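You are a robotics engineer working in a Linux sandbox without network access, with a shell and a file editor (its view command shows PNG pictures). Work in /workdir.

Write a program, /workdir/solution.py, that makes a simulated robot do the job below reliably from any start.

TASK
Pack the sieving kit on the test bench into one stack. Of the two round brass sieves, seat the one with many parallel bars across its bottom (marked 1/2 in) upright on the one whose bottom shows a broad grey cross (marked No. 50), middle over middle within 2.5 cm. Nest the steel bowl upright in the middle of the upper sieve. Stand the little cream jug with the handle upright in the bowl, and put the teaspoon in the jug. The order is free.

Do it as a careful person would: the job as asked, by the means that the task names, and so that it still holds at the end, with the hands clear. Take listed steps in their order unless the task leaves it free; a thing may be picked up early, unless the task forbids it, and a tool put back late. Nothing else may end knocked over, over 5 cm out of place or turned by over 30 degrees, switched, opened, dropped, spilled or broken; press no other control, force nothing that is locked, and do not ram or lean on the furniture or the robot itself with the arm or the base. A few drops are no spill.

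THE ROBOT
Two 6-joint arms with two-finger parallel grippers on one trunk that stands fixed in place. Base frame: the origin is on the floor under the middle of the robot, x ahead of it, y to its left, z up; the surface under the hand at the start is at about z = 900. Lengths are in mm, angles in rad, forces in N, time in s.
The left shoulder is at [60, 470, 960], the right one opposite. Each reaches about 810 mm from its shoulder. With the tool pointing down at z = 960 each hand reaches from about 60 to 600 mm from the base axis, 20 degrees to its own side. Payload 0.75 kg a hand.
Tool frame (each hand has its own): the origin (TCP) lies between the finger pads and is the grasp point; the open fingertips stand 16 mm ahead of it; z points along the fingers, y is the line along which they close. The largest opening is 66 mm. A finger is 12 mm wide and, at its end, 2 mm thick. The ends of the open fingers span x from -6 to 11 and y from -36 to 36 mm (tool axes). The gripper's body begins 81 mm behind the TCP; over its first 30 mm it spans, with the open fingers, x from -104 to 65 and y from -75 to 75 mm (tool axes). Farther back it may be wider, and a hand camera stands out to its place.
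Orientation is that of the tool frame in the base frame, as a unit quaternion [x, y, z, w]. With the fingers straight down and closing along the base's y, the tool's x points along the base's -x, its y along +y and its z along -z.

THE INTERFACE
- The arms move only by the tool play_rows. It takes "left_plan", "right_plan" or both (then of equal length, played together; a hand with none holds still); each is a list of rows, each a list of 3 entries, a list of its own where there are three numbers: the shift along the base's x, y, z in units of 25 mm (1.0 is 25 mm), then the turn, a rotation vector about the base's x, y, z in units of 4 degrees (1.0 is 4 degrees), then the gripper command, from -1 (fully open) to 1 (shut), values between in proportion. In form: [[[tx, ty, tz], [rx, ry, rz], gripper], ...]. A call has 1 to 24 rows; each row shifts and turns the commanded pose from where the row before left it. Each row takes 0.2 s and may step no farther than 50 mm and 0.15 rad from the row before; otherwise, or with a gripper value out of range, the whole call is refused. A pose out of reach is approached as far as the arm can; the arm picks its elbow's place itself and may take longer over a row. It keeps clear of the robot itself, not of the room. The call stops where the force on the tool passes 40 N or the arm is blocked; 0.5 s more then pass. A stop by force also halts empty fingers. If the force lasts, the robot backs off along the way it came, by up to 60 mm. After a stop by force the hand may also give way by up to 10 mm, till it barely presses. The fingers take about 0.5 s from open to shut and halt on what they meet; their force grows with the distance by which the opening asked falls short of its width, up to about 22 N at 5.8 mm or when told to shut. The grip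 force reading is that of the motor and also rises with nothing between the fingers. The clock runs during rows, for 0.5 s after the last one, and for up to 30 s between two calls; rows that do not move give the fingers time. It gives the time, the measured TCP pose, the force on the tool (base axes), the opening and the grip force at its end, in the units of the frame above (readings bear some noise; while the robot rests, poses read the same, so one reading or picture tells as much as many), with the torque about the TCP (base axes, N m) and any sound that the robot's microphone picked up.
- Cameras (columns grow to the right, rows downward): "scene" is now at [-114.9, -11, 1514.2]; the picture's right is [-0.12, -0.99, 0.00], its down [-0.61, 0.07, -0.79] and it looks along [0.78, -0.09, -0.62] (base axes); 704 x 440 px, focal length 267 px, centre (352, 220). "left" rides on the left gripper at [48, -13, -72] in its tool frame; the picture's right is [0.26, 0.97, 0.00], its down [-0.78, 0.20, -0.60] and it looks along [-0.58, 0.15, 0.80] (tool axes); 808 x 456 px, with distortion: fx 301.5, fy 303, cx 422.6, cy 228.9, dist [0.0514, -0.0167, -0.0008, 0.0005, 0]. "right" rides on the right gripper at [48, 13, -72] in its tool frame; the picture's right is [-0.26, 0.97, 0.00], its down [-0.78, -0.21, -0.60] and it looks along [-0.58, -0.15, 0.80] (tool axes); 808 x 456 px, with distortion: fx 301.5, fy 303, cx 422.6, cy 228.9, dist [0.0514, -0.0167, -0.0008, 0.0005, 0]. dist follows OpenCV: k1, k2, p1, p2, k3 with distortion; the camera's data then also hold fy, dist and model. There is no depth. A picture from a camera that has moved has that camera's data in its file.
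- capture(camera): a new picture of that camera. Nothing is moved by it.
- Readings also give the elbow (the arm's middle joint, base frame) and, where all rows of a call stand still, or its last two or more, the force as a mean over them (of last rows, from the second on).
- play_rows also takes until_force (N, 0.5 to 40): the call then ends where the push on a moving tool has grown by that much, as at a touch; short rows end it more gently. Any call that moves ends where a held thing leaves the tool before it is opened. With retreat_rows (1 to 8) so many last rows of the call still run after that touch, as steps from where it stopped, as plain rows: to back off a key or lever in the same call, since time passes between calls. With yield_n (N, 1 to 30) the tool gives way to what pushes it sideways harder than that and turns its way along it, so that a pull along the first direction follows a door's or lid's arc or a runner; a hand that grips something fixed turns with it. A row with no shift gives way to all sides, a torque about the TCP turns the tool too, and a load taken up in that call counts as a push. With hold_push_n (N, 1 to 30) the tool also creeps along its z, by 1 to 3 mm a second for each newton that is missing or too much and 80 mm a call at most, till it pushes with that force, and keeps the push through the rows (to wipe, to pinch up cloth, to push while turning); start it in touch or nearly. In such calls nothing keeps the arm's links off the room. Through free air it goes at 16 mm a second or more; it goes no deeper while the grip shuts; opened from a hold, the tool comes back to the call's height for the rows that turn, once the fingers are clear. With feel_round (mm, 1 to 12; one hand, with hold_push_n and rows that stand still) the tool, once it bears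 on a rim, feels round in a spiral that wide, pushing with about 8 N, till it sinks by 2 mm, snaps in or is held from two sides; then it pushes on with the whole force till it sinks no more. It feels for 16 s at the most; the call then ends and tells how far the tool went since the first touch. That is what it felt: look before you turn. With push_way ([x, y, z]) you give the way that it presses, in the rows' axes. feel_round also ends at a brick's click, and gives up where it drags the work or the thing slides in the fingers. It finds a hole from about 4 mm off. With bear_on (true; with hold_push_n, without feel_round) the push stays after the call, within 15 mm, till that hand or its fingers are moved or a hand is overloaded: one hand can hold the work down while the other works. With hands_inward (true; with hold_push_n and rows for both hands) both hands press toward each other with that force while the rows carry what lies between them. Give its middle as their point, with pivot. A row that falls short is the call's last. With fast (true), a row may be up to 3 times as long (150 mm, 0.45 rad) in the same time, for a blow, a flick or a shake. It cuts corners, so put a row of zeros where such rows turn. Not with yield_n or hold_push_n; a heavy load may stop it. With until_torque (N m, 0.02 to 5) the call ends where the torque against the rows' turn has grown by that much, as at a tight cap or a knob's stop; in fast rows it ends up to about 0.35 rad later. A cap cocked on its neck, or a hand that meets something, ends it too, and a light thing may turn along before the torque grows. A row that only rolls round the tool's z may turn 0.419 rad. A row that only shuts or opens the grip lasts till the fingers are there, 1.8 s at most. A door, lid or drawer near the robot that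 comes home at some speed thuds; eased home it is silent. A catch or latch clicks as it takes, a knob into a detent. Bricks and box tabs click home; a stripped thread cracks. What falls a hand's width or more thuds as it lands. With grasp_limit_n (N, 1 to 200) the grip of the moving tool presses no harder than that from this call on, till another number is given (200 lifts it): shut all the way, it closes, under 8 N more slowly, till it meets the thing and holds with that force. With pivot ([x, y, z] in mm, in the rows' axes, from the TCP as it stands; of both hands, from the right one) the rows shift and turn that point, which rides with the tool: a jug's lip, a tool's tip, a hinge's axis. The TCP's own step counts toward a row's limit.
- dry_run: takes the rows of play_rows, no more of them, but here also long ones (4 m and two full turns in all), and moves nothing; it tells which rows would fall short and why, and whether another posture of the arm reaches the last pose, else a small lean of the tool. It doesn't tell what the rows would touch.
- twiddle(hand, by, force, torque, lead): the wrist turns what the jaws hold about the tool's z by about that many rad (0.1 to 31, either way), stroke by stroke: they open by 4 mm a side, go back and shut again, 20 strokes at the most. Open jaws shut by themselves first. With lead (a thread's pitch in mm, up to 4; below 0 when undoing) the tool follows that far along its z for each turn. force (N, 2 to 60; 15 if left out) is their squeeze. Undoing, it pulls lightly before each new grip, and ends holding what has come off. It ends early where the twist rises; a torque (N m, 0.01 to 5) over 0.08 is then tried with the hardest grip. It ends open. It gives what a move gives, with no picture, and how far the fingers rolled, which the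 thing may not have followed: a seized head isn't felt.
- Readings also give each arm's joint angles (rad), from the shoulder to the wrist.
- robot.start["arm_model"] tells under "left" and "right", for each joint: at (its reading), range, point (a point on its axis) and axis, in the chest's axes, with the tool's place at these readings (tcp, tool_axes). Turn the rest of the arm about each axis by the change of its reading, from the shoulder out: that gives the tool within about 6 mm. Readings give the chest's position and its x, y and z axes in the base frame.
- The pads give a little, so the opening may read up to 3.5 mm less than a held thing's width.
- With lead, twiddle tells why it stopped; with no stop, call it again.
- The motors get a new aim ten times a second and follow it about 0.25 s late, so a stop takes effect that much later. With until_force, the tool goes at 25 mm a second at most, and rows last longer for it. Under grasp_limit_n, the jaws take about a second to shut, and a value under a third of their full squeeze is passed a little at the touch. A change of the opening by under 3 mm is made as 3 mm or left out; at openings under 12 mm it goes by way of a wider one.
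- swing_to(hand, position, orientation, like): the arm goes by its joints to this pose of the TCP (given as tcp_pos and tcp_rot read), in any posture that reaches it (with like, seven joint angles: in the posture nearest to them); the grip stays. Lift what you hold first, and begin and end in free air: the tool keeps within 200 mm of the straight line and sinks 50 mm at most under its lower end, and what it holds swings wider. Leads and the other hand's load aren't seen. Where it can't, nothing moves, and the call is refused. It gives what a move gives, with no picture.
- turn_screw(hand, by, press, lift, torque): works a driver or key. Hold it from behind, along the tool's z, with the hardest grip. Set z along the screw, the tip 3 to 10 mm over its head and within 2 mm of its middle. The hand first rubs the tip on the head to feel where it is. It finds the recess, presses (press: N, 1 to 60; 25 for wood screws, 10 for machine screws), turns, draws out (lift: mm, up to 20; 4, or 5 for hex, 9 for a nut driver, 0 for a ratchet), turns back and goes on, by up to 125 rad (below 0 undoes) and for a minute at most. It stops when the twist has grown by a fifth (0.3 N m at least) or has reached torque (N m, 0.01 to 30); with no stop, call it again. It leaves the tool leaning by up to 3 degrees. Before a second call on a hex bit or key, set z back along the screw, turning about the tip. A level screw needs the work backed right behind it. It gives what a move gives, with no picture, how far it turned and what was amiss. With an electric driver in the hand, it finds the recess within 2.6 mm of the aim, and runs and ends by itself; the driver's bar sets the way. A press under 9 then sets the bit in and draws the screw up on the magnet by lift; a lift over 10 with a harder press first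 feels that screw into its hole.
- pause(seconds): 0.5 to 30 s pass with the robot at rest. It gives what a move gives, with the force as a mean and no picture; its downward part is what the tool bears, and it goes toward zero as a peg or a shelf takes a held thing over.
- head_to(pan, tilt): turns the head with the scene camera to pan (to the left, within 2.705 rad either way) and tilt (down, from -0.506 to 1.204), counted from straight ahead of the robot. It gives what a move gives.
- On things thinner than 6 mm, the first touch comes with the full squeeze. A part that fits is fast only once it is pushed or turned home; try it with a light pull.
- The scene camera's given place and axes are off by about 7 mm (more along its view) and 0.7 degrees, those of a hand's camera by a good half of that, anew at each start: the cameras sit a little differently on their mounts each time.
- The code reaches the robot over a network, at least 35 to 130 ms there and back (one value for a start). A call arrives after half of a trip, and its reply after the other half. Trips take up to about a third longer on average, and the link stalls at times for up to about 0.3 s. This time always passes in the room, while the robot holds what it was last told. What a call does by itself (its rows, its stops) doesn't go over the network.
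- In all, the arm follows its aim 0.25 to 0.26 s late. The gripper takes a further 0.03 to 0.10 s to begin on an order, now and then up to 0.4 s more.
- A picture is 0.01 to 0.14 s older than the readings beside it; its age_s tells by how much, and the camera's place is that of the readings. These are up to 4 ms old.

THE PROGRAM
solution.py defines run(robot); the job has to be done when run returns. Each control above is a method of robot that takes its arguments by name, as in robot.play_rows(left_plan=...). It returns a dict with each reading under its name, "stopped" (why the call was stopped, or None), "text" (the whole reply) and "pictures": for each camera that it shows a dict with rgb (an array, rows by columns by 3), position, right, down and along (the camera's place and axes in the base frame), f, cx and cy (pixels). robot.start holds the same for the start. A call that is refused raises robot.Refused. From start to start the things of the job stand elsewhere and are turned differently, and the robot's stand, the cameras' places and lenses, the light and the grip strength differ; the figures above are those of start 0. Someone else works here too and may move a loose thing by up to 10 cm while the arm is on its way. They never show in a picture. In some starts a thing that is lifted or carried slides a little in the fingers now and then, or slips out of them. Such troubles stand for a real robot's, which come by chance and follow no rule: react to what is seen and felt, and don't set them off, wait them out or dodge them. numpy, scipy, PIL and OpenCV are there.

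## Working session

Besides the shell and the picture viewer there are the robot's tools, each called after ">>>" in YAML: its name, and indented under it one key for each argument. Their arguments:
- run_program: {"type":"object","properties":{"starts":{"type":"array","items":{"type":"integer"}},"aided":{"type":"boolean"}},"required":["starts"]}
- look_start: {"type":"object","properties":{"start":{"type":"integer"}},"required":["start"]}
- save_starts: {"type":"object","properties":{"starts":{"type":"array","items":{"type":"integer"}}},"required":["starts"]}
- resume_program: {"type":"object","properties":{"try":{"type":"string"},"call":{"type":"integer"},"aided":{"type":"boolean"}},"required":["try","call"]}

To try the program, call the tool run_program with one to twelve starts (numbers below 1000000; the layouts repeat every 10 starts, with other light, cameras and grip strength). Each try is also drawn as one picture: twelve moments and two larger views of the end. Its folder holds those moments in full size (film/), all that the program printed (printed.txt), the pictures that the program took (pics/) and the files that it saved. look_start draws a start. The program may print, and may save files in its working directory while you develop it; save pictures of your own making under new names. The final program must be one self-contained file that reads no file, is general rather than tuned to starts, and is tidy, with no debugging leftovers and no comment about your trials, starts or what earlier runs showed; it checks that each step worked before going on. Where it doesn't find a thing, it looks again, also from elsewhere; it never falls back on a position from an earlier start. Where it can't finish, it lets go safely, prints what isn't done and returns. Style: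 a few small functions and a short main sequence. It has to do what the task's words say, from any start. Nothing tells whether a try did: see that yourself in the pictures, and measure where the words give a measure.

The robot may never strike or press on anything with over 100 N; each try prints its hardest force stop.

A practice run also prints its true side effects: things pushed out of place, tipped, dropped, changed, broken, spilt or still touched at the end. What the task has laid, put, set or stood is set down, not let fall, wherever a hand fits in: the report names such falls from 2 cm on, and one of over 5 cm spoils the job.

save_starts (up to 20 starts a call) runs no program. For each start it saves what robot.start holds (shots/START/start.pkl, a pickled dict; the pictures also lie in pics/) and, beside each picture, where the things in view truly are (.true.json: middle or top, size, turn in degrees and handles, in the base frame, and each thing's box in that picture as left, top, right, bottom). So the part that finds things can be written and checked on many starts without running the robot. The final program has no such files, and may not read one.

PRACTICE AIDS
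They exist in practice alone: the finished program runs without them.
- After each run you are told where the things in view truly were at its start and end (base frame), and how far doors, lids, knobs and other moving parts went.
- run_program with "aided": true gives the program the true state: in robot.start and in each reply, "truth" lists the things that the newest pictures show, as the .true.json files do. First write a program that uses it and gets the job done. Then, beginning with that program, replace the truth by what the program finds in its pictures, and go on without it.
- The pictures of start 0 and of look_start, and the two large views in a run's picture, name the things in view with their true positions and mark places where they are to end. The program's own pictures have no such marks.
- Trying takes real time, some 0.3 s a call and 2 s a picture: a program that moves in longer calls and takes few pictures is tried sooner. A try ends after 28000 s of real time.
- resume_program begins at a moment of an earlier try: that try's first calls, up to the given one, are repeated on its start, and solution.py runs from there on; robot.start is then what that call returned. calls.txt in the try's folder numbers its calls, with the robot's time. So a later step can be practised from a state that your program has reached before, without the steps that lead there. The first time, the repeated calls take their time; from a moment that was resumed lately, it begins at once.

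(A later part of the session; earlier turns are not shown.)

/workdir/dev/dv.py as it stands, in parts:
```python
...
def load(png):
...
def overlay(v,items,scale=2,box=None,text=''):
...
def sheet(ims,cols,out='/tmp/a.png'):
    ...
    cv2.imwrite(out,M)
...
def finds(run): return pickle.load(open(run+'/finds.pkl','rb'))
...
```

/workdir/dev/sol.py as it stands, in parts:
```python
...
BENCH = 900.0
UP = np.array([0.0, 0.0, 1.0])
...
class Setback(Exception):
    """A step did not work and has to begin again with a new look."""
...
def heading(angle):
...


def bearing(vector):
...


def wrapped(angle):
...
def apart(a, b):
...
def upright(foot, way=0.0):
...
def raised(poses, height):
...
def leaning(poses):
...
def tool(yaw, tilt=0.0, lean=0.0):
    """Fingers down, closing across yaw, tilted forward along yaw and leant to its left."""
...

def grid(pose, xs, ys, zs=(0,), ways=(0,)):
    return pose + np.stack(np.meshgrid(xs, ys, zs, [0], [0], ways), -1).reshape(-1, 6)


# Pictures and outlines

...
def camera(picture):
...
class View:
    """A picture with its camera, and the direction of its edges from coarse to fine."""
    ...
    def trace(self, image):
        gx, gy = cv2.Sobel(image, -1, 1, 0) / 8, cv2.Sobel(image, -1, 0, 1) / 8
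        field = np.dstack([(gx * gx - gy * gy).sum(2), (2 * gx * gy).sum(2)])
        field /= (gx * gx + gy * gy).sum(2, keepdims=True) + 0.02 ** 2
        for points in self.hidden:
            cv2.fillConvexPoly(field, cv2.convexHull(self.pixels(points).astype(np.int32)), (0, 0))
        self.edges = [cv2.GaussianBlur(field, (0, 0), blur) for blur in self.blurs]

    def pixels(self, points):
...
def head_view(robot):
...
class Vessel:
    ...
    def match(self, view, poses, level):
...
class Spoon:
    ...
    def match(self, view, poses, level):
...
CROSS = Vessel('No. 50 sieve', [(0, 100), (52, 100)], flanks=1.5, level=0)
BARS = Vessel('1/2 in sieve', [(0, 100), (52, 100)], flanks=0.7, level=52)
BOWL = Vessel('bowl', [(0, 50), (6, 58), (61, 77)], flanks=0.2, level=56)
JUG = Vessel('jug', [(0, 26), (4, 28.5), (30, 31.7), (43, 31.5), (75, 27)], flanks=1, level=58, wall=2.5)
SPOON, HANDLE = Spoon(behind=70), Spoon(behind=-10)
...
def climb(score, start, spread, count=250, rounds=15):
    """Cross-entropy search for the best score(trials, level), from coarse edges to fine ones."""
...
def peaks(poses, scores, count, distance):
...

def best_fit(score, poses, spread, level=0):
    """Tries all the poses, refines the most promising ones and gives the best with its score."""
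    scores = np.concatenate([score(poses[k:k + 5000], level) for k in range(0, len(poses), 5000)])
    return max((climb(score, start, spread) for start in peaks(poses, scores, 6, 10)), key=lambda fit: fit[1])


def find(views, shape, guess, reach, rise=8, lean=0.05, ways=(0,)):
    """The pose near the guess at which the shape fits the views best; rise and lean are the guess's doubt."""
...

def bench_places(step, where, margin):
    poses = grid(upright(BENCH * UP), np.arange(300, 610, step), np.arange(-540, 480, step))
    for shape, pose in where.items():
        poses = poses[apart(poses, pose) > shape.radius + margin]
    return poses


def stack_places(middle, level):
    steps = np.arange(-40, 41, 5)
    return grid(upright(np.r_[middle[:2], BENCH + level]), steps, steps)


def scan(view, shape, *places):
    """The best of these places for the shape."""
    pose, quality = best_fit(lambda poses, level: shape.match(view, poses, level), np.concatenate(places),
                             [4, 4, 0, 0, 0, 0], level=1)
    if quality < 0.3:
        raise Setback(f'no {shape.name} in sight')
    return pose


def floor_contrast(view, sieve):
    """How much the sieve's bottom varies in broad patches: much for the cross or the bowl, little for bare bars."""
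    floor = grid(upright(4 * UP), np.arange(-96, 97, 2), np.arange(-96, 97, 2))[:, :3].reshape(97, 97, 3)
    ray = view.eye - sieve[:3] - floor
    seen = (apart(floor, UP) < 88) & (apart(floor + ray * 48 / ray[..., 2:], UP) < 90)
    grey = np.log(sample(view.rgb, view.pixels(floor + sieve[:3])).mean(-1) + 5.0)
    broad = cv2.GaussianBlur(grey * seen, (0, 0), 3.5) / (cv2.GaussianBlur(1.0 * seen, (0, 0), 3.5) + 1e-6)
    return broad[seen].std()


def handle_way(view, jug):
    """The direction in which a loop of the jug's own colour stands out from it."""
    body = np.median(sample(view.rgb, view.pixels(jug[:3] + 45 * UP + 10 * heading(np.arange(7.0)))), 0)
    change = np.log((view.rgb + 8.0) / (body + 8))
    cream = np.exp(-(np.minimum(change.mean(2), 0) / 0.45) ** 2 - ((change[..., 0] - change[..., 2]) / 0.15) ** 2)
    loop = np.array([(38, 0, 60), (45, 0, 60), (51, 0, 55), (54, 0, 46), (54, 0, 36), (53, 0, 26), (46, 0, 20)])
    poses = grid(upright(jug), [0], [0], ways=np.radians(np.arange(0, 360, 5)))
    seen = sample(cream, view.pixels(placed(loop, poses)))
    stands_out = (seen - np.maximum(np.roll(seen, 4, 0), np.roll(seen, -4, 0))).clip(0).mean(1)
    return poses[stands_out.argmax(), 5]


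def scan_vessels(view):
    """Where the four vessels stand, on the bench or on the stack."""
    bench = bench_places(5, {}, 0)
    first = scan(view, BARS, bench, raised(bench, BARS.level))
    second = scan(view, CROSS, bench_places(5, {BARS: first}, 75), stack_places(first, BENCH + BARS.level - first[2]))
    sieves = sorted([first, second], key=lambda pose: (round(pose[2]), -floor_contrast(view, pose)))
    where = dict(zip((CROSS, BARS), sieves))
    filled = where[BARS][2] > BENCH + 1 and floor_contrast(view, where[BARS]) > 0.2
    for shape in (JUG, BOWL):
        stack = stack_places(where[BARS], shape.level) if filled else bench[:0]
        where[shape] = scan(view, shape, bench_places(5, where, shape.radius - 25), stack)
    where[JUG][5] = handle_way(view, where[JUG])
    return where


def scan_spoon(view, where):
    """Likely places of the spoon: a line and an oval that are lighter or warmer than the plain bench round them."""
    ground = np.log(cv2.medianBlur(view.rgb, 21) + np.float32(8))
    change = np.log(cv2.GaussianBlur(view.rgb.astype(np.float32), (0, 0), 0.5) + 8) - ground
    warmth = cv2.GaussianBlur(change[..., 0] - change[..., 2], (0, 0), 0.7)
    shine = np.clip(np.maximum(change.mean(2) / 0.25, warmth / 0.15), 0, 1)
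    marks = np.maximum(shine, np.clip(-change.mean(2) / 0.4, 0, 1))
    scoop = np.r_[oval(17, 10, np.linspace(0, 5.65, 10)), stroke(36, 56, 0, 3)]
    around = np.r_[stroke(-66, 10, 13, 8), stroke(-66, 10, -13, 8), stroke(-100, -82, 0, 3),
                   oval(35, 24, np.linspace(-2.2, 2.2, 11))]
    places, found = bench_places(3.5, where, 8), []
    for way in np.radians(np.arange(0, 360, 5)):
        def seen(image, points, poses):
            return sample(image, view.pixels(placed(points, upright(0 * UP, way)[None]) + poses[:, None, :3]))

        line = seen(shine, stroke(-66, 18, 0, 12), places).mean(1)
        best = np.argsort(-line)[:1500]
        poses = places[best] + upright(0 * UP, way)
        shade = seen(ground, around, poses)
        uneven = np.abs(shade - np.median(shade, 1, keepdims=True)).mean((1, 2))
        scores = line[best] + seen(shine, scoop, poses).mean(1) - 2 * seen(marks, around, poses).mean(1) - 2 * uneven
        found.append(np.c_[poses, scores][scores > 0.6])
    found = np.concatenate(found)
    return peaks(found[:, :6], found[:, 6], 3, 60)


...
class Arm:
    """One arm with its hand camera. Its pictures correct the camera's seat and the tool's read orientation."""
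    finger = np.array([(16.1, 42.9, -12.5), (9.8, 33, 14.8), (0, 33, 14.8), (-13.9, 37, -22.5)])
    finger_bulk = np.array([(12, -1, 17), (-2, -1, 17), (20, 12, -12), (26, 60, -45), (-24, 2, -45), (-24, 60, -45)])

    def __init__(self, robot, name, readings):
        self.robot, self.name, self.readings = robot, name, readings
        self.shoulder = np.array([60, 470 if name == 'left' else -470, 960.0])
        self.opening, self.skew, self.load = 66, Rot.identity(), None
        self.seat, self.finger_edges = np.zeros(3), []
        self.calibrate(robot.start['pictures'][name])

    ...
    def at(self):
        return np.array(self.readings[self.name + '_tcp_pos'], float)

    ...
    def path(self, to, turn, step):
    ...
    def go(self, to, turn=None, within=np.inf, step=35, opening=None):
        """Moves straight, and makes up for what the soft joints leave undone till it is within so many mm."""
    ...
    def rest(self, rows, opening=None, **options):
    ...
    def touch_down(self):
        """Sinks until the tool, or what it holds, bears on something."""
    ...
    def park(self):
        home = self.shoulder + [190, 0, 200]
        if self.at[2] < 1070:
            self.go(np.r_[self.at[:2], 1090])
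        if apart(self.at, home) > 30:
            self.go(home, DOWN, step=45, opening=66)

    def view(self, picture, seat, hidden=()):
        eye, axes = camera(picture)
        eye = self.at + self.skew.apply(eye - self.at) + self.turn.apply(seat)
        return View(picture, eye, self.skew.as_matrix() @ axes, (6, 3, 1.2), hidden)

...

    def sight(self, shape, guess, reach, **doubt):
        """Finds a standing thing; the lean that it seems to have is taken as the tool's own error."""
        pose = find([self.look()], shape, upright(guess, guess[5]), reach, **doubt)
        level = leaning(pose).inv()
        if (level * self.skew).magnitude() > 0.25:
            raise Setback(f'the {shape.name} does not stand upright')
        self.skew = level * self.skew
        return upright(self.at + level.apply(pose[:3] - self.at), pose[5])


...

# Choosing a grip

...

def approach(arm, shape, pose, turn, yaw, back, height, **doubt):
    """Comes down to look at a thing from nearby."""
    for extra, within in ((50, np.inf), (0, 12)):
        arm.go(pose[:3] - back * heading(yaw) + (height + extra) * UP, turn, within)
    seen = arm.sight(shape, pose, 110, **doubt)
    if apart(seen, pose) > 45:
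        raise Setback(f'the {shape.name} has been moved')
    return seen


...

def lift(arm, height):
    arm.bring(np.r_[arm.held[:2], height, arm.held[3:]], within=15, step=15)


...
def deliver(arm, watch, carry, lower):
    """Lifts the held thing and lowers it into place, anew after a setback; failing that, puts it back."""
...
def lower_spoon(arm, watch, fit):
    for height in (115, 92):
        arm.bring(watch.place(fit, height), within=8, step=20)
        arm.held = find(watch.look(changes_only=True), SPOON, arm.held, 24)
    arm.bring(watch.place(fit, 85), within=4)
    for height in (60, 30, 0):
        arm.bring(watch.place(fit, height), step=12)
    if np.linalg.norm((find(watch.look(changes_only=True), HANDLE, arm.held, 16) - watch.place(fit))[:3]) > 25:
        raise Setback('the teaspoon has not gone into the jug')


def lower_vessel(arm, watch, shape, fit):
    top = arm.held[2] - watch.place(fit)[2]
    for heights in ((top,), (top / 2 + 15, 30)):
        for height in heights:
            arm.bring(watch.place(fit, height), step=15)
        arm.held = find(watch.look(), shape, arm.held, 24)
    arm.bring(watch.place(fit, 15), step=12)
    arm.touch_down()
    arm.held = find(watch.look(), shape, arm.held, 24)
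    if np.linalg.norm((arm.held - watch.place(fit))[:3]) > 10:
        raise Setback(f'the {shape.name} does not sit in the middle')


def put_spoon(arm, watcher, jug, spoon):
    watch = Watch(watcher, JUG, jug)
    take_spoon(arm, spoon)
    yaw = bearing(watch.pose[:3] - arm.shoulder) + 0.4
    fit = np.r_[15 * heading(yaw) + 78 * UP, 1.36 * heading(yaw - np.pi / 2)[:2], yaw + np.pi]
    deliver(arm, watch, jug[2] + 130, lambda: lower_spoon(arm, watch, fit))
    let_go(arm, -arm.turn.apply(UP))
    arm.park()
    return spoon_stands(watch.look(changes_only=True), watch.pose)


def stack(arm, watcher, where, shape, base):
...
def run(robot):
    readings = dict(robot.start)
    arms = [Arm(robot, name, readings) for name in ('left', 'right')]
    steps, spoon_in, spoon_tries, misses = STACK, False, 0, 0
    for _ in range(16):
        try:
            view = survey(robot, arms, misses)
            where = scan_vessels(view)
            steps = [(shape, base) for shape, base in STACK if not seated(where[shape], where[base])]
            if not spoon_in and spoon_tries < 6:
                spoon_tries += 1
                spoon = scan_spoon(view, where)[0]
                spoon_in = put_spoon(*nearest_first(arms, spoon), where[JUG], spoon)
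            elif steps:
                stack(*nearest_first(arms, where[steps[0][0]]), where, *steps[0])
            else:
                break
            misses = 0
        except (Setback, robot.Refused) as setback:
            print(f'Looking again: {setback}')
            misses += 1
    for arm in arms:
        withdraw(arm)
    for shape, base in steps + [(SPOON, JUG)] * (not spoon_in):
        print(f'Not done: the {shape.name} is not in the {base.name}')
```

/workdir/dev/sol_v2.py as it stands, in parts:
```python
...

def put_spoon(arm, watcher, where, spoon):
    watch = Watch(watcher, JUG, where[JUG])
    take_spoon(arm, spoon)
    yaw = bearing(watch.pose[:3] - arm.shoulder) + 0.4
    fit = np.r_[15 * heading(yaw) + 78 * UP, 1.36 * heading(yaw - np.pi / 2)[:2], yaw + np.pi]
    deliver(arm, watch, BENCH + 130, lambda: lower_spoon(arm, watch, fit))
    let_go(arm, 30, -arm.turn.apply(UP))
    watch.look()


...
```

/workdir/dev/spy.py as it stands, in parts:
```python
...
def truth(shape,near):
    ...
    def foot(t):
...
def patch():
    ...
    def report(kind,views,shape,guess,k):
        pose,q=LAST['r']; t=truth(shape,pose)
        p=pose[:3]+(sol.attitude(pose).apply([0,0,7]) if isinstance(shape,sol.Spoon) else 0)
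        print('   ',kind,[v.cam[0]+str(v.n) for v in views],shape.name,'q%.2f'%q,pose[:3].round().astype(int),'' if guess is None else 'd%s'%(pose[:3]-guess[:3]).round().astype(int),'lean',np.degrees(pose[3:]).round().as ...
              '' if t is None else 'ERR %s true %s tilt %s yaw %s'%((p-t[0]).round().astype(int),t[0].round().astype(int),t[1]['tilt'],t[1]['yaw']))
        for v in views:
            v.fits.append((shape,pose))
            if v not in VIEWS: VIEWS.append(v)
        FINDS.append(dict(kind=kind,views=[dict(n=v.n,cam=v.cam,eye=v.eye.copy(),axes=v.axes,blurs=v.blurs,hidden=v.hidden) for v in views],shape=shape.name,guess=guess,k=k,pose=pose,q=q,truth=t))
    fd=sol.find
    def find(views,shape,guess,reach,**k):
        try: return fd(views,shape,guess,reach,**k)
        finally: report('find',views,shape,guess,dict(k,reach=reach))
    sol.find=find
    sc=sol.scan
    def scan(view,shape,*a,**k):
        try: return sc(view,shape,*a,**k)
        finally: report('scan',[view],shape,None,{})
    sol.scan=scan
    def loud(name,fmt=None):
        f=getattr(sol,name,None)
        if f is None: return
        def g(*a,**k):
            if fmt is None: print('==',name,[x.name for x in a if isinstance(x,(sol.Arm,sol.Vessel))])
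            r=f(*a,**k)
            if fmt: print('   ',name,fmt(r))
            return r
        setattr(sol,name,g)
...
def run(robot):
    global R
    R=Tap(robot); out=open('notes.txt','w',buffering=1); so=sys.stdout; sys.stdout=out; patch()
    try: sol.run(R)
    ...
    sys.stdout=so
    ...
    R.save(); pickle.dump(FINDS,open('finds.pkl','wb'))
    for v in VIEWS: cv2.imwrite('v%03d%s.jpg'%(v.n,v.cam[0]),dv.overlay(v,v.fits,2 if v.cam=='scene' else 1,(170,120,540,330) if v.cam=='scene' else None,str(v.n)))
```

```bash
cd /workdir; cat > dev/t12.py <<'EOF'
import sys,json,pickle,numpy as np
sys.path.insert(0,'/workdir/dev'); import dv,sol,glob
rows=[]
def one(tag,pic,T):
    v=sol.View(pic,*sol.camera(pic),(2,1.2,0.7)); out=[]
    for t in T:
        if 'sieve' in t['name'] and t['centre'][2]<930:
            P=sol.upright(np.r_[t['centre'][:2],900]); sol.BARS.least=-1
            a=sol.find([v],sol.BARS,P,36,rise=0.1,lean=0.001); b=sol.find([v],sol.BARS,a,24,rise=25,lean=0.001)
            if sol.BARS.match(v,b[None],2)[0]>0.55: out.append(np.r_[(a-P)[:2],(b-P)[:3]])
    if len(out)==2:
        m=np.mean(out,0); rows.append(np.r_[m,out[0][4]-out[1][4],v.axes[:,2]]); print(tag,m.round(),'dz diff',round(out[0][4]-out[1][4]))
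for d in sorted(glob.glob('runs/01[67]_start*')):
    try: f=dv.finds(d)[0]; L=pickle.load(open(d+'/log.pkl','rb'))
    except Exception: continue
    n=f['views'][0]['n']; one(d,dv.load(dv.png(d,n)),L[n][2]['truth'])
for n in range(10,40):
    T=json.load(open('shots/%d/pics/000_scene.true.json'%n)); T=T['things'] if isinstance(T,dict) else T
    one(n,dv.load('shots/%d/pics/000_scene.png'%n),T)
R=np.array(rows); print('rms plain',np.sqrt((R[:,:2]**2).mean(0)),'dz mean/std',R[:,4].mean(),R[:,4].std(),'diff',R[:,5].std())
print('corr',np.corrcoef(R[:,0],R[:,4])[0,1],np.polyfit(R[:,4],R[:,0],1),np.polyfit(R[:,4],R[:,1],1)); 
for k in(0,1): print('resid',np.std(R[:,k]-np.polyval(np.polyfit(R[:,4],R[:,k],1),R[:,4])))
EOF
python3 dev/t12.py
```

```text
runs/016_start0 [9. 9. 6. 9. 3.] dz diff 1
runs/016_start1 [ 4. 11.  5. 11. -2.] dz diff 0
runs/016_start3 [14. -0. 13. -0.  1.] dz diff -2
runs/017_start2 [23. 14. 18. 13.  5.] dz diff 2
runs/017_start7 [18. 20.  6. 17. 13.] dz diff 1
runs/017_start8 [-18.   1. -18.   1.  -1.] dz diff 3
runs/017_start9 [  2.   6.  19.   9. -17.] dz diff 1
10 [ -3.  -0.   7.   2. -11.] dz diff -4
11 [ -9.  -2.   2.   2. -15.] dz diff -3
12 [16. -3. 17. -2. -2.] dz diff 0
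13 [-2. -0.  1.  1. -4.] dz diff -2
14 [12.  9.  8.  8.  4.] dz diff 1
15 [ -2.  -4.   7.  -2. -11.] dz diff -4
16 [  6.  -1.  18.   1. -14.] dz diff 2
17 [ 9.  7. 10.  7. -1.] dz diff -1
18 [  3.  -1.  12.   1. -11.] dz diff 2
19 [ 8. 14.  7. 14.  0.] dz diff 1
20 [ -6.   4.   3.   6. -11.] dz diff 3
21 [ 3. 12.  6. 12. -3.] dz diff 3
22 [ -2.  -1.  10.   1. -14.] dz diff 3
23 [-5. -1. -2. -0. -4.] dz diff -3
24 [ 3. 14.  5. 14. -2.] dz diff 4
25 [ -3.  -9.  10.  -6. -16.] dz diff -4
26 [-5.  2. -4.  2. -2.] dz diff 5
27 [ -3.  -9.   8.  -6. -12.] dz diff 2
28 [-10. -10.   1.  -8. -15.] dz diff 1
29 [ -1. -15.  10. -13. -12.] dz diff -6
30 [ 3. -0.  6.  0. -4.] dz diff 3
31 [ 9. -4.  8. -4.  1.] dz diff -4
32 [16.  7. 14.  6.  1.] dz diff 2
33 [-11. -11.   7.  -7. -23.] dz diff 2
34 [11.  3. 12.  3. -1.] dz diff -2
35 [-5. -3. -3. -3. -3.] dz diff 0
36 [-1. 11. -4. 10.  4.] dz diff 6
37 [11.  7.  6.  6.  5.] dz diff -1
38 [-12.  -7.  -8.  -6.  -6.] dz diff -2
39 [1. 5. 0. 5. 1.] dz diff 0
rms plain [9.40945484 8.22558343] dz mean/std -4.811463204640907 7.768889227408602 diff 2.7646258748313617
corr 0.6123046045515214 [0.72133266 5.65572777] [0.72715995 5.54304859]
resid 7.235955228461095
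resid 5.618463418120975
```

```bash
cd /workdir; cp dev/sol.py dev/sol_v3.py; python3 - <<'EOF'
p='dev/sol.py'; s=open(p).read()
def sub(a,b):
    global s
    assert s.count(a)==1,(s.count(a),a); s=s.replace(a,b)
def between(a,b,new):
    global s
    i=s.index(a); j=s.index(b,i); s=s[:i]+new+s[j:]
sub('''        self.edges = [cv2.GaussianBlur(field, (0, 0), blur) for blur in self.blurs]
''','''        texture = cv2.GaussianBlur(field, (0, 0), 2.5 * self.blurs[0])
        self.edges = [cv2.GaussianBlur(field, (0, 0), blur) - texture for blur in self.blurs]
''')
between('def best_fit(','def bench_places(','''def promising(score, poses, level):
    scores = np.concatenate([score(poses[k:k + 5000], level) for k in range(0, len(poses), 5000)])
    return peaks(poses, scores, 8, 10)


def best_fit(score, poses, spread):
    """Tries all the poses, refines the most promising ones and gives the best with its score."""
    return max((climb(score, start, spread) for start in promising(score, poses, 0)), key=lambda fit: fit[1])


def find(views, shape, guess, reach, stray=15, rise=8, lean=0.05, ways=(0,)):
    """The pose within reach of the guess that fits the views best; stray, rise and lean are the guess's doubt."""
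    def score(poses, level):
        doubt = np.square((poses - guess)[:, :5] / [stray, stray, rise, lean, lean])
        penalty = 0.1 * np.tanh(doubt[:, :2].sum(1) / 20) + 0.005 * doubt[:, 2:].sum(1)
        return np.mean([shape.match(view, poses, level) for view in views], 0) - penalty

    steps = np.arange(-reach, reach + 1, 4)
    rises = (-1.5 * rise, 0, 1.5 * rise) if rise > 5 else (0,)
    pose, quality = best_fit(score, grid(guess, steps, steps, rises, ways), [5, 5, rise, lean, lean, shape.swivel])
    if quality < shape.least:
        raise Setback(f'the {shape.name} is not where it was expected')
    return pose


''')
open(p,'w').write(s)
EOF
cat > dev/t13.py <<'EOF'
"""robustness of the wide hand-view searches with shifted guesses"""
import sys,numpy as np,importlib,time
sys.path.insert(0,'/workdir/dev'); import dv
mods=[importlib.import_module(m) for m in('sol_v3','sol')]
rng=np.random.default_rng(1)
for d in sys.argv[1:]:
    seen={}
    for f in dv.finds(d):
        if f['kind']!='find' or len(f['views'])!=1 or f['views'][0]['cam']=='scene' or f['k']['reach']<50 or f['shape']=='teaspoon': continue
        key=(f['shape'],f['k']['reach'])
        if key in seen or np.linalg.norm(f['guess'][:3]-f['truth'][0])>70: continue
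        seen[key]=1; vd=f['views'][0]; out=[]
        G=[f['guess']+np.r_[rng.uniform(-30,30,2),0,0,0,0] for _ in range(2)]
        for m in mods:
            v=m.View(dv.load(dv.png(d,vd['n'])),vd['eye'],vd['axes'],vd['blurs'],vd['hidden']); s={x.name:x for x in(m.CROSS,m.BARS,m.BOWL,m.JUG)}[f['shape']]; s.least=-1; t=time.time()
            P=[m.find([v],s,g,108) for g in G]
            out.append(' '.join('%.2f(%d)'%(s.match(v,p[None],2)[0],np.linalg.norm(p[:3]-f['truth'][0])) for p in P)+' %.1fs'%((time.time()-t)/2))
        print(d[5:],vd['n'],f['shape'][:4],' | '.join(out))
EOF
python3 dev/t13.py runs/017_start[278]
```

```text
017_start2 7 jug 0.71(10) 0.70(10) 0.4s | 0.66(12) 0.66(13) 0.5s
017_start2 50 No.  0.69(28) 0.69(28) 0.3s | 0.52(28) 0.52(28) 0.4s
017_start2 54 1/2  0.68(7) 0.68(7) 0.3s | 0.56(7) 0.56(7) 0.4s
017_start2 84 1/2  0.70(4) 0.70(4) 0.3s | 0.56(4) 0.56(5) 0.4s
017_start2 87 bowl 0.59(9) 0.59(9) 0.3s | 0.48(9) 0.48(9) 0.4s
017_start2 116 bowl 0.65(8) 0.65(7) 0.3s | 0.54(8) 0.59(9) 0.4s
017_start2 119 jug 0.58(5) 0.58(5) 0.4s | 0.49(5) 0.49(5) 0.5s
017_start7 7 jug 0.75(18) 0.75(19) 0.4s | 0.67(14) 0.69(23) 0.5s
017_start7 124 No.  0.76(8) 0.76(8) 0.3s | 0.62(8) 0.62(8) 0.4s
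017_start7 127 1/2  0.63(43) 0.35(74) 0.3s | 0.38(24) 0.38(24) 0.4s
017_start7 223 1/2  0.71(8) 0.71(8) 0.3s | 0.58(6) 0.58(8) 0.4s
017_start7 226 bowl 0.66(33) 0.66(33) 0.3s | 0.59(33) 0.59(33) 0.4s
017_start8 7 jug 0.73(13) 0.73(13) 0.4s | 0.65(13) 0.66(13) 0.5s
017_start8 83 No.  0.71(19) 0.71(20) 0.3s | 0.54(20) 0.51(19) 0.4s
017_start8 86 1/2  0.67(30) 0.67(30) 0.3s | 0.49(30) 0.49(30) 0.4s
017_start8 116 1/2  0.61(24) 0.61(23) 0.3s | 0.47(23) 0.47(23) 0.4s
017_start8 119 bowl 0.57(23) 0.57(23) 0.3s | 0.44(23) 0.45(23) 0.4s
017_start8 238 bowl 0.66(26) 0.66(28) 0.3s | 0.61(23) 0.61(23) 0.4s
017_start8 241 jug 0.77(1) 0.77(1) 0.4s | 0.66(1) 0.66(3) 0.5s
```

```bash
cd /workdir; cat > dev/t14.py <<'EOF'
import sys,numpy as np
sys.path.insert(0,'/workdir/dev'); import dv,sol
d='runs/017_start7'; ims=[]
for f in dv.finds(d):
    if f['kind']=='find' and f['views'][0]['n'] in(127,137,178,177,176,179) and len(f['views'])==1 and '1/2' in f['shape']:
        v=dv.view(d,f['views'][0]); sol.BARS.least=-1
        T=sol.upright(f['truth'][0])
        best=max((sol.climb(lambda p,l:sol.BARS.match(v,p,l),T+np.r_[np.random.normal(0,15,3),0,0,0],[8,8,8,.07,.07,0]) for _ in range(30)),key=lambda r:r[1])
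        p=sol.find([v],sol.BARS,f['guess'],108)
        for q in(best[0],p): print(v.n,(q-T)[:3].round(),np.degrees(q[3:5]).round(1),[round(float(sol.BARS.match(v,q[None],l)[0]),2) for l in range(3)])
        ims.append(dv.overlay(v,[(sol.BARS,best[0]),(sol.BARS,p)],1)[::-1,::-1])
dv.sheet(ims[:2],2)
EOF
python3 dev/t14.py
```

```text
127 [-16.  36. -18.] [10.8  3.5] [0.17, 0.36, 0.52]
127 [-10.  22.  -4.] [-2.3 -1.8] [0.13, 0.27, 0.38]
137 [-10.  39. -20.] [12.   1.8] [0.18, 0.37, 0.53]
137 [ -6.  23. -10.] [-2.2 -2.4] [0.14, 0.28, 0.39]
178 [ -7.  35. -18.] [11.   0.6] [0.18, 0.38, 0.56]
178 [-4. 20. -7.] [-3.1 -2.6] [0.14, 0.28, 0.38]
```

View /tmp/a.png

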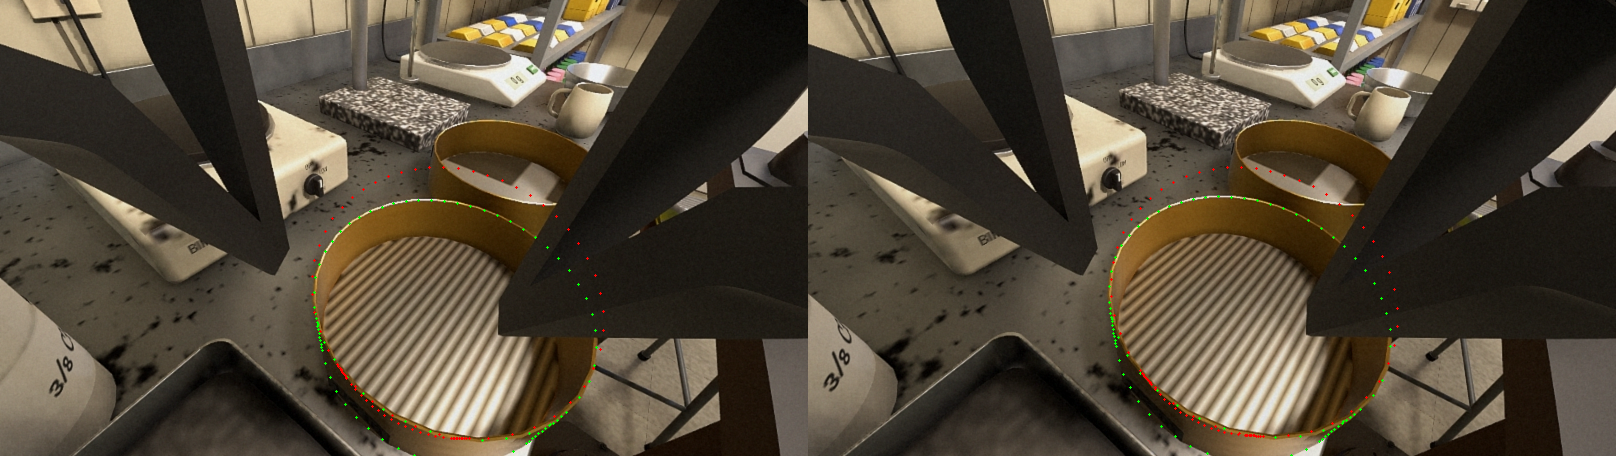

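```bash
cd /workdir; python3 - <<'EOF'
p='dev/sol.py'; s=open(p).read()
def sub(a,b):
    global s
    assert s.count(a)==1,(s.count(a),a); s=s.replace(a,b)
def between(a,b,new):
    global s
    i=s.index(a); j=s.index(b,i); s=s[:i]+new+s[j:]
between('def grid(','# Pictures','''def grid(pose, across, rises=(0,), leans=(0,), ways=(0,)):
    return pose + np.stack(np.meshgrid(across, across, rises, leans, leans, ways), -1).reshape(-1, 6)


''')
between('    steps = np.arange(-reach, reach + 1, 4)','    if quality < shape.least','''    rises, leans = ([-1.5 * doubt, 0, 1.5 * doubt] if doubt > small else [0] for doubt, small in ((rise, 5), (lean, 0.05)))
    poses = grid(guess, np.arange(-reach, reach + 1, 4 if len(leans) == 1 else 6), rises, leans, ways)
    pose, quality = best_fit(score, poses, [5, 5, rise, lean, lean, shape.swivel])
''')
between('def bench_places(','def floor_contrast','''def bench_places(step, where, margin):
    poses = grid(upright(BENCH * UP), np.arange(-540, 610, step))
    poses = poses[(poses[:, 0] > 300) & (poses[:, 1] < 480)]
    for shape, pose in where.items():
        poses = poses[apart(poses, pose) > shape.radius + margin]
    return poses


def stack_places(middle, level):
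    poses = grid(upright(np.r_[middle[:2], BENCH + level]), np.arange(-30, 31, 5))
    return poses[apart(poses, middle) < 31]


def scan(view, shape, *places):
    """The best of these places for the shape, with its score."""
    starts = promising(lambda poses, level: shape.match(view, poses, level), np.concatenate(places), 1)
    poses = np.concatenate([grid(start, np.arange(-4, 5)) for start in starts])
    scores = shape.match(view, poses, 2)
    return poses[scores.argmax()], scores.max()


''')
sub("grid(upright(4 * UP), np.arange(-96, 97, 2), np.arange(-96, 97, 2))","grid(upright(4 * UP), np.arange(-96, 97, 2))")
sub("grid(upright(jug), [0], [0], ways=","grid(upright(jug), [0], ways=")
between('def scan_vessels(','def scan_spoon','''def scan_sieves(view):
    """Both sieves with their scores, be they side by side or one on the other."""
    bench = bench_places(5, {}, 0)
    first, upper = scan(view, BARS, bench), scan(view, BARS, raised(bench, BARS.level))
    second = scan(view, CROSS, bench_places(5, {BARS: first[0]}, 85))
    lower = scan(view, CROSS, stack_places(upper[0], 0))
    if upper[1] + lower[1] > first[1] + second[1]:
        return lower, upper
    return sorted([first, second], key=lambda fit: -floor_contrast(view, fit[0]))


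def scan_vessels(view):
    """Where the four vessels stand, on the bench or on the stack."""
    where, sieves = {}, dict(zip((CROSS, BARS), scan_sieves(view)))
    filled = sieves[BARS][0][2] > BENCH + 1 and floor_contrast(view, sieves[BARS][0]) > 0.2
    for shape in (CROSS, BARS, JUG, BOWL):
        places = [bench_places(5, where, shape.radius - 25)] + [stack_places(sieves[BARS][0], shape.level)] * filled
        where[shape], quality = sieves.get(shape) or scan(view, shape, *places)
        if quality < 0.22:
            raise Setback(f'no {shape.name} in sight')
    where[JUG][5] = handle_way(view, where[JUG])
    return where


''')
sub('''    """One arm with its hand camera. Its pictures correct the camera's seat and the tool's read orientation."""''',
'''    """One arm with its hand camera. Its pictures correct the camera's seat and the tool's read pose (shift, skew)."""''')
sub("self.opening, self.skew, self.load = 66, Rot.identity(), None","self.opening, self.load, self.shift, self.skew = 66, None, np.zeros(3), Rot.identity()")
sub("return np.array(self.readings[self.name + '_tcp_pos'], float)","return self.shift + self.readings[self.name + '_tcp_pos']")
sub('''        home = self.shoulder + [190, 0, 200]
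''','''        home, self.shift = self.shoulder + [190, 0, 200], np.zeros(3)
''')
sub("self.skew.apply(eye - self.at)","self.skew.apply(eye + self.shift - self.at)")
between('    def sight(','# Choosing a grip','''    def sight(self, shape, pose, reach, **doubt):
        """Finds a standing vessel, and corrects the readings so that they have it upright at this pose."""
        seen = find([self.look()], shape, upright(pose), reach, **doubt)
        level = leaning(seen).inv()
        if (level * self.skew).magnitude() > 0.25:
            raise Setback(f'the {shape.name} does not stand upright')
        self.skew = level * self.skew
        self.shift = self.shift + pose[:3] - self.at - level.apply(seen[:3] - self.at)


def follow(views, shape, pose):
    """Where a standing vessel is now, should someone have moved it."""
    return find(views, shape, pose, 108, stray=3, rise=0.1, lean=0.001)


def unmoved(views, shape, pose):
    now = follow(views, shape, pose)
    if apart(now, pose) > 15:
        raise Setback(f'the {shape.name} has been moved')
    return now


class Watch:
    """The head's camera and the free hand's camera, brought into agreement on the vessel that takes a thing."""

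    def __init__(self, arm, shape, pose):
        self.arm, self.shape, self.pose = arm, shape, pose
        self.empty = self.aim()

    def aim(self):
        way = bearing(self.pose[:3] - self.arm.shoulder)
        squint = np.copysign(0.17, self.arm.shoulder[1])
        self.arm.go(np.r_[self.pose[:2], BENCH + 230] - 280 * heading(way), tool(way - squint, 0.4), within=20)
        view = head_view(self.arm.robot)
        self.pose = follow([view], self.shape, self.pose)
        rise, lean = (3, 0.005) if self.shape is JUG else (10, 0.06)
        self.arm.sight(self.shape, self.pose, 60, stray=25, rise=rise, lean=lean)
        return view

    def look(self, changes_only=False):
        """Both views, once it is sure that the vessel still stands where it stood."""
        views = [head_view(self.arm.robot), self.arm.look()]
        self.pose = unmoved(views, self.shape, self.pose)
        if changes_only:
            views[0].trace(views[0].tone - self.empty.tone)
        return views

    def place(self, fit, height=0):
        """The pose that fit stands for, which is counted from the vessel's foot."""
        return raised(upright(self.pose) + fit, height)


''')
between('def approach(','def lift(','''def come_down(arm, at, turn):
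    arm.go(at + 50 * UP, turn)
    arm.go(at, turn, within=12)


def approach(arm, shape, pose, yaw, tilt):
    """Looks at a vessel from nearby, and brings the arm into agreement with the head's camera on it."""
    back, height = (75, 105) if shape is JUG else (85 + 100 * tilt, 170)
    come_down(arm, pose[:3] - back * heading(yaw) + height * UP, tool(yaw, tilt))
    unmoved([head_view(arm.robot)], shape, pose)
    arm.sight(shape, pose, 60, stray=25, rise=10, lean=0.06)


def close_on(arm, shape, pose, narrowest, widest):
    arm.rest(4, opening=0)
    if not narrowest < arm.gap < widest:
        raise Setback(f'the fingers missed the {shape.name}')
    arm.held = pose


def take_vessel(arm, shape, pose, grip, yaw):
    approach(arm, shape, pose, yaw, grip.tilt)
    at, turn = grip.pose(pose, yaw)
    arm.go(at - turn.apply((55 if shape is JUG else 100) * UP), turn, within=10)
    arm.sight(shape, pose, 28, stray=10, rise=4, lean=0.015)
    for distance, within in ((45, 3 if shape is JUG else 6), (22, np.inf), (0, 6)):
        arm.go(at - turn.apply(distance * UP), turn, within, step=12, opening=grip.opening)
    close_on(arm, shape, pose, *((52, 65) if shape is JUG else (1, 10)))


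def spoon_grip(arm, spoon):
    """The TCP, yaw and tilt for a pinch on the broad part of the handle, with the scoop behind the fingers."""
    out = bearing(spoon[:3] - arm.shoulder)
    twist = np.clip(wrapped(spoon[5] + np.pi - out), -2.8, 2.8)
    return np.r_[spoon[:2], BENCH + 17] - 40 * heading(spoon[5]), out + twist, 0.25 * np.cos(twist)


def take_spoon(arm, pose):
    at, yaw, tilt = spoon_grip(arm, pose)
    turn = tool(yaw, 1.7 * tilt)
    come_down(arm, pose[:3] - turn.apply([-48, 0, 143]), turn)
    pose = find([arm.look()], SPOON, pose, 108, rise=4, lean=0.01, ways=np.radians(np.arange(-16, 17, 4)))
    at, yaw, tilt = spoon_grip(arm, pose)
    arm.go(at + 85 * UP, tool(yaw, tilt), opening=28)
    arm.go(at + 35 * UP, tool(yaw, tilt), within=6, step=15)
    across = heading(pose[5] + np.pi / 2)
    seen = find([arm.look()], HANDLE, upright(np.r_[pose[:2], BENCH], pose[5]), 12, stray=6, rise=0.5, lean=0.001)
    at, yaw, tilt = spoon_grip(arm, upright(pose[:3] + across * ((seen - pose)[:3] @ across), seen[5]))
    arm.go(at + 22 * UP, tool(yaw, tilt), within=4, opening=24)
    arm.go(at + 12 * UP, tool(yaw, tilt))
    arm.touch_down()
    arm.go(np.r_[at[:2], arm.at[2] + 1], tool(yaw, tilt))
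    close_on(arm, SPOON, upright(arm.at - 40 * heading(yaw) - 16 * UP, yaw + np.pi), 4, 11)


''')
sub("SPOON, arm.held, 24)","SPOON, arm.held, 28, stray=8)")
sub("HANDLE, arm.held, 16)","HANDLE, arm.held, 16, stray=5)")
s=s.replace("find(watch.look(), shape, arm.held, 24)","find(watch.look(), shape, arm.held, 32, stray=5 if shape is JUG else 10)")
between('def put_spoon(','    fit = np.r_[15','''def put_spoon(arm, watcher, where, spoon):
    sieve = BARS if where[BARS][2] > BENCH + 1 else CROSS
    Watch(watcher, sieve, where[sieve])  # levels the watcher, for which the jug is too small
    watch = Watch(watcher, JUG, where[JUG])
    yaw = bearing(watch.pose[:3] - arm.shoulder) + 0.4
    approach(arm, JUG, watch.pose, yaw, 0.6)
    take_spoon(arm, spoon)
''')
sub("deliver(arm, watch, jug[2] + 130,","deliver(arm, watch, watch.pose[2] + 130,")
sub("where[JUG], spoon)\n            elif","where, spoon)\n            elif")
open(p,'w').write(s)

p='dev/spy.py'; s=open(p).read()
sub('''        for v in views:
            v.fits.append((shape,pose))
            if v not in VIEWS: VIEWS.append(v)
''','''        for v in views:
            v.fits.append((shape,pose))
            cv2.imwrite('v%03d%s.jpg'%(v.n,v.cam[0]),dv.overlay(v,v.fits,2 if v.cam=='scene' else 1,(170,120,540,330) if v.cam=='scene' else None,str(v.n)))
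''')
s=s[:s.index("    for v in VIEWS: cv2")]
between("    sc=sol.scan\n","    def loud",'''    sc=sol.scan; Q={}
    def scan(view,shape,*a):
        r=sc(view,shape,*a); Q[tuple(r[0][:3])]=r[1]; print('    .scan',shape.name[:4],r[0][:3].round(),'q%.2f'%r[1]); return r
    sol.scan=scan
    sv=sol.scan_vessels
    def scan_vessels(view):
        w=sv(view)
        for shape,pose in w.items(): LAST['r']=(pose,Q[tuple(pose[:3])]); report('scan',[view],shape,None,{})
        return w
    sol.scan_vessels=scan_vessels
    sg=sol.Arm.sight
    def sight(s,*a,**k):
        sg(s,*a,**k); print('      shift',s.shift.round(),'skew',s.skew.as_rotvec(degrees=True).round(1))
    sol.Arm.sight=sight
''')
open(p,'w').write(s)
EOF
cat > dev/t15.py <<'EOF'
"""scan_vessels over saved starts and logged surveys"""
import sys,json,pickle,glob,numpy as np,time
sys.path.insert(0,'/workdir/dev'); import dv,sol,spy
class R: pass
spy.R=R
sc=sol.scan; Q=[]
def scan(*a): r=sc(*a); Q.append(r[1]); return r
sol.scan=scan
def one(tag,pic,T):
    R.truth=T; Q.clear(); t=time.time()
    try: w=sol.scan_vessels(sol.View(pic,*sol.camera(pic),(2,1.2,0.7)))
    except sol.Setback as e: print(tag,e,np.round(Q,2)); return
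    E=[(p[:3]-spy.truth(s,p)[0]) for s,p in w.items()]; bad=max(np.linalg.norm(e-np.median(E,0)) for e in E)
    print(tag,np.round(Q,2),[int(p[2]) for p in w.values()],'spread %d'%bad,'BAD'*int(bad>16),'%.1fs'%(time.time()-t))
for d in sys.argv[1:]:
    L=pickle.load(open(d+'/log.pkl','rb')); last=None
    for n in range(1,len(L)):
        if L[n-1][0]=='head_to':
            T=L[n][2]['truth']; key=(sum(round(t['centre'][2]) for t in T if t['name'] in('test sieve','weighing bowl','creamer jug')))
            if key!=last: one(d[5:]+' %d'%n,dv.load(dv.png(d,n)),T)
            last=key
EOF
python3 dev/t15.py runs/016* runs/017_start[2789]; python3 dev/mock.py 0 4 7 9 5
```

```text
0  1/2 in sieve (0, -99, 30) [   0.  -80. -100.] |  bowl (0, 74, 53) [30. 70. 90.] |  jug (2, 0, 60) [45. 40. 50.] |87 
     [('l', 47, (353, 30, 1090), 602, 109)]
4  1/2 in sieve (0, -99, 30) [   0.  -70. -110.] |  bowl (0, 74, 53) [42. 70. 80.] |  jug (2, 0, 60) [50. 30. 50.] |86 
     [('r', 16, (509, -138, 1046), 599, 100), ('l', 46, (403, 57, 1090), 604, 109)]
7  1/2 in sieve (0, -99, 30) [   0.  -80. -100.] |  bowl (0, 74, 53) [42. 70. 90.] |  jug (2, 0, 60) [50. 40. 50.] |88 
     [('r', 7, (454, -136, 1088), 592, 105), ('l', 47, (387, 57, 1090), 599, 107)]
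9  1/2 in sieve (0, -99, 30) [  15.  -80. -110.] |  bowl (0, 74, 53) [30. 60. 90.] |  jug (2, 0, 60) [45. 30. 50.] |88 
     [('l', 47, (399, 15, 1090), 604, 101)]
5  1/2 in sieve (0, -99, 30) [   0.  -80. -110.] |  bowl (0, 74, 53) [  0.  70. 120.] |  jug (2, 0, 60) [35. 40. 50.] |86 
     [('l', 46, (330, 15, 1090), 600, 107)]Traceback (most recent call last):
  File "/workdir/dev/t15.py", line 20, in <module>
    if key!=last: one(d[5:]+' %d'%n,dv.load(dv.png(d,n)),T)
                  ~~~^^^^^^^^^^^^^^^^^^^^^^^^^^^^^^^^^^^^^^
  File "/workdir/dev/t15.py", line 11, in one
    try: w=sol.scan_vessels(sol.View(pic,*sol.camera(pic),(2,1.2,0.7)))
           ~~~~~~~~~~~~~~~~^^^^^^^^^^^^^^^^^^^^^^^^^^^^^^^^^^^^^^^^^^^^
  File "/workdir/dev/sol.py", line 313, in scan_vessels
    places = [bench_places(5, where, shape.radius - 25)] + [stack_places(sieves[BARS][0], shape.level)] * filled
                                                           ~~~~~~~~~~~~~~~~~~~~~~~~~~~~~~~~~~~~~~~~~~~~~^~~~~~~~
TypeError: can't multiply sequence by non-int of type 'numpy.bool'
```

```bash
cd /workdir; python3 - <<'EOF'
p='dev/sol.py'; s=open(p).read()
def sub(a,b):
    global s
    assert s.count(a)==1,(s.count(a),a); s=s.replace(a,b)
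def between(a,b,new):
    global s
    i=s.index(a); j=s.index(b,i); s=s[:i]+new+s[j:]
between('def scan_vessels(','def scan_spoon','''def scan_vessels(view):
    """Where the four vessels stand, on the bench or on the stack."""
    where = {shape: accepted(shape, *fit) for shape, fit in zip((CROSS, BARS), scan_sieves(view))}
    filled = where[BARS][2] > BENCH + 1 and floor_contrast(view, where[BARS]) > 0.2
    for shape in (JUG, BOWL):
        stack = [stack_places(where[BARS], shape.level)] if filled else []
        where[shape] = accepted(shape, *scan(view, shape, bench_places(5, where, shape.radius - 25), *stack))
    where[JUG][5] = handle_way(view, where[JUG])
    return where


''')
between("    pose, quality = best_fit(score, poses, [5","def bench_places","""    return accepted(shape, *best_fit(score, poses, [5, 5, rise, lean, lean, shape.swivel]))


""")
sub("def find(views,",'''def accepted(shape, pose, quality):
    if quality < shape.least:
        raise Setback(f'the {shape.name} is not to be seen')
    return pose


def find(views,''')
open(p,'w').write(s)
EOF
python3 dev/t15.py runs/016* runs/017_start[2789]
```

```text
016_start0 4 [0.5  0.18 0.43 0.14 0.64 0.32] [900, 900, 900, 900] spread 5  0.6s
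016_start0 83 [0.34 0.41 0.19 0.37 0.6  0.3 ] [900, 952, 900, 900] spread 3  0.7s
016_start1 4 [0.49 0.2  0.41 0.17 0.56 0.5 ] [900, 900, 900, 900] spread 4  0.6s
016_start1 82 [0.41 0.44 0.21 0.44 0.52 0.5 ] [900, 952, 900, 900] spread 3  0.7s
016_start1 113 [0.26 0.42 0.22 0.32 0.53 0.48] [900, 952, 900, 956] spread 2  0.7s
016_start1 172 [0.29 0.41 0.16 0.34 0.44 0.42] [900, 952, 958, 956] spread 3  0.7s
016_start3 4 [0.5  0.17 0.49 0.18 0.57 0.34] [900, 900, 900, 900] spread 5  0.6s
016_start3 98 [0.27 0.46 0.16 0.3  0.55 0.34] [900, 952, 900, 900] spread 4  0.7s
016_start3 131 [0.17 0.36 0.15 0.24 0.52 0.42] [900, 952, 900, 956] spread 3  0.7s
016_start3 165 [0.2  0.34 0.15 0.26 0.47 0.41] [900, 952, 958, 956] spread 4  0.7s
017_start2 4 [0.45 0.22 0.43 0.18 0.54 0.43] [900, 900, 900, 900] spread 8  0.7s
017_start2 81 [0.35 0.4  0.21 0.36 0.5  0.42] [900, 952, 900, 900] spread 5  0.7s
017_start2 113 [0.29 0.34 0.2  0.26 0.51 0.35] [900, 952, 900, 956] spread 6  0.7s
017_start2 167 [0.26 0.33 0.16 0.26 0.47 0.29] [900, 952, 958, 956] spread 5  0.7s
017_start7 4 [0.41 0.22 0.34 0.09 0.52 0.4 ] [900, 900, 900, 900] spread 13  0.7s
017_start7 220 [0.26 0.33 0.18 0.31 0.51 0.39] [900, 952, 900, 900] spread 10  0.7s
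017_start8 4 [0.46 0.27 0.43 0.06 0.52 0.48] [900, 900, 900, 900] spread 6  0.7s
017_start8 113 [0.3  0.38 0.19 0.33 0.55 0.46] [900, 952, 900, 900] spread 5  0.7s
017_start8 164 [0.31 0.32 0.16 0.25 0.56 0.51] [900, 952, 900, 956] spread 2  0.7s
017_start8 282 [0.21 0.41 0.14 0.25 0.46 0.5 ] [900, 952, 958, 956] spread 4  0.7s
017_start9 4 [0.35 0.16 0.28 0.09 0.54 0.51] [900, 900, 900, 900] spread 9  0.7s
017_start9 80 [0.35 0.3  0.19 0.38 0.51 0.5 ] [900, 952, 900, 900] spread 9  0.7s
017_start9 111 [0.2  0.28 0.17 0.27 0.52 0.53] [900, 952, 900, 956] spread 5  0.7s
017_start9 174 [0.24 0.28 0.15 0.3  0.43 0.49] [900, 952, 958, 956] spread 4  0.7s
```

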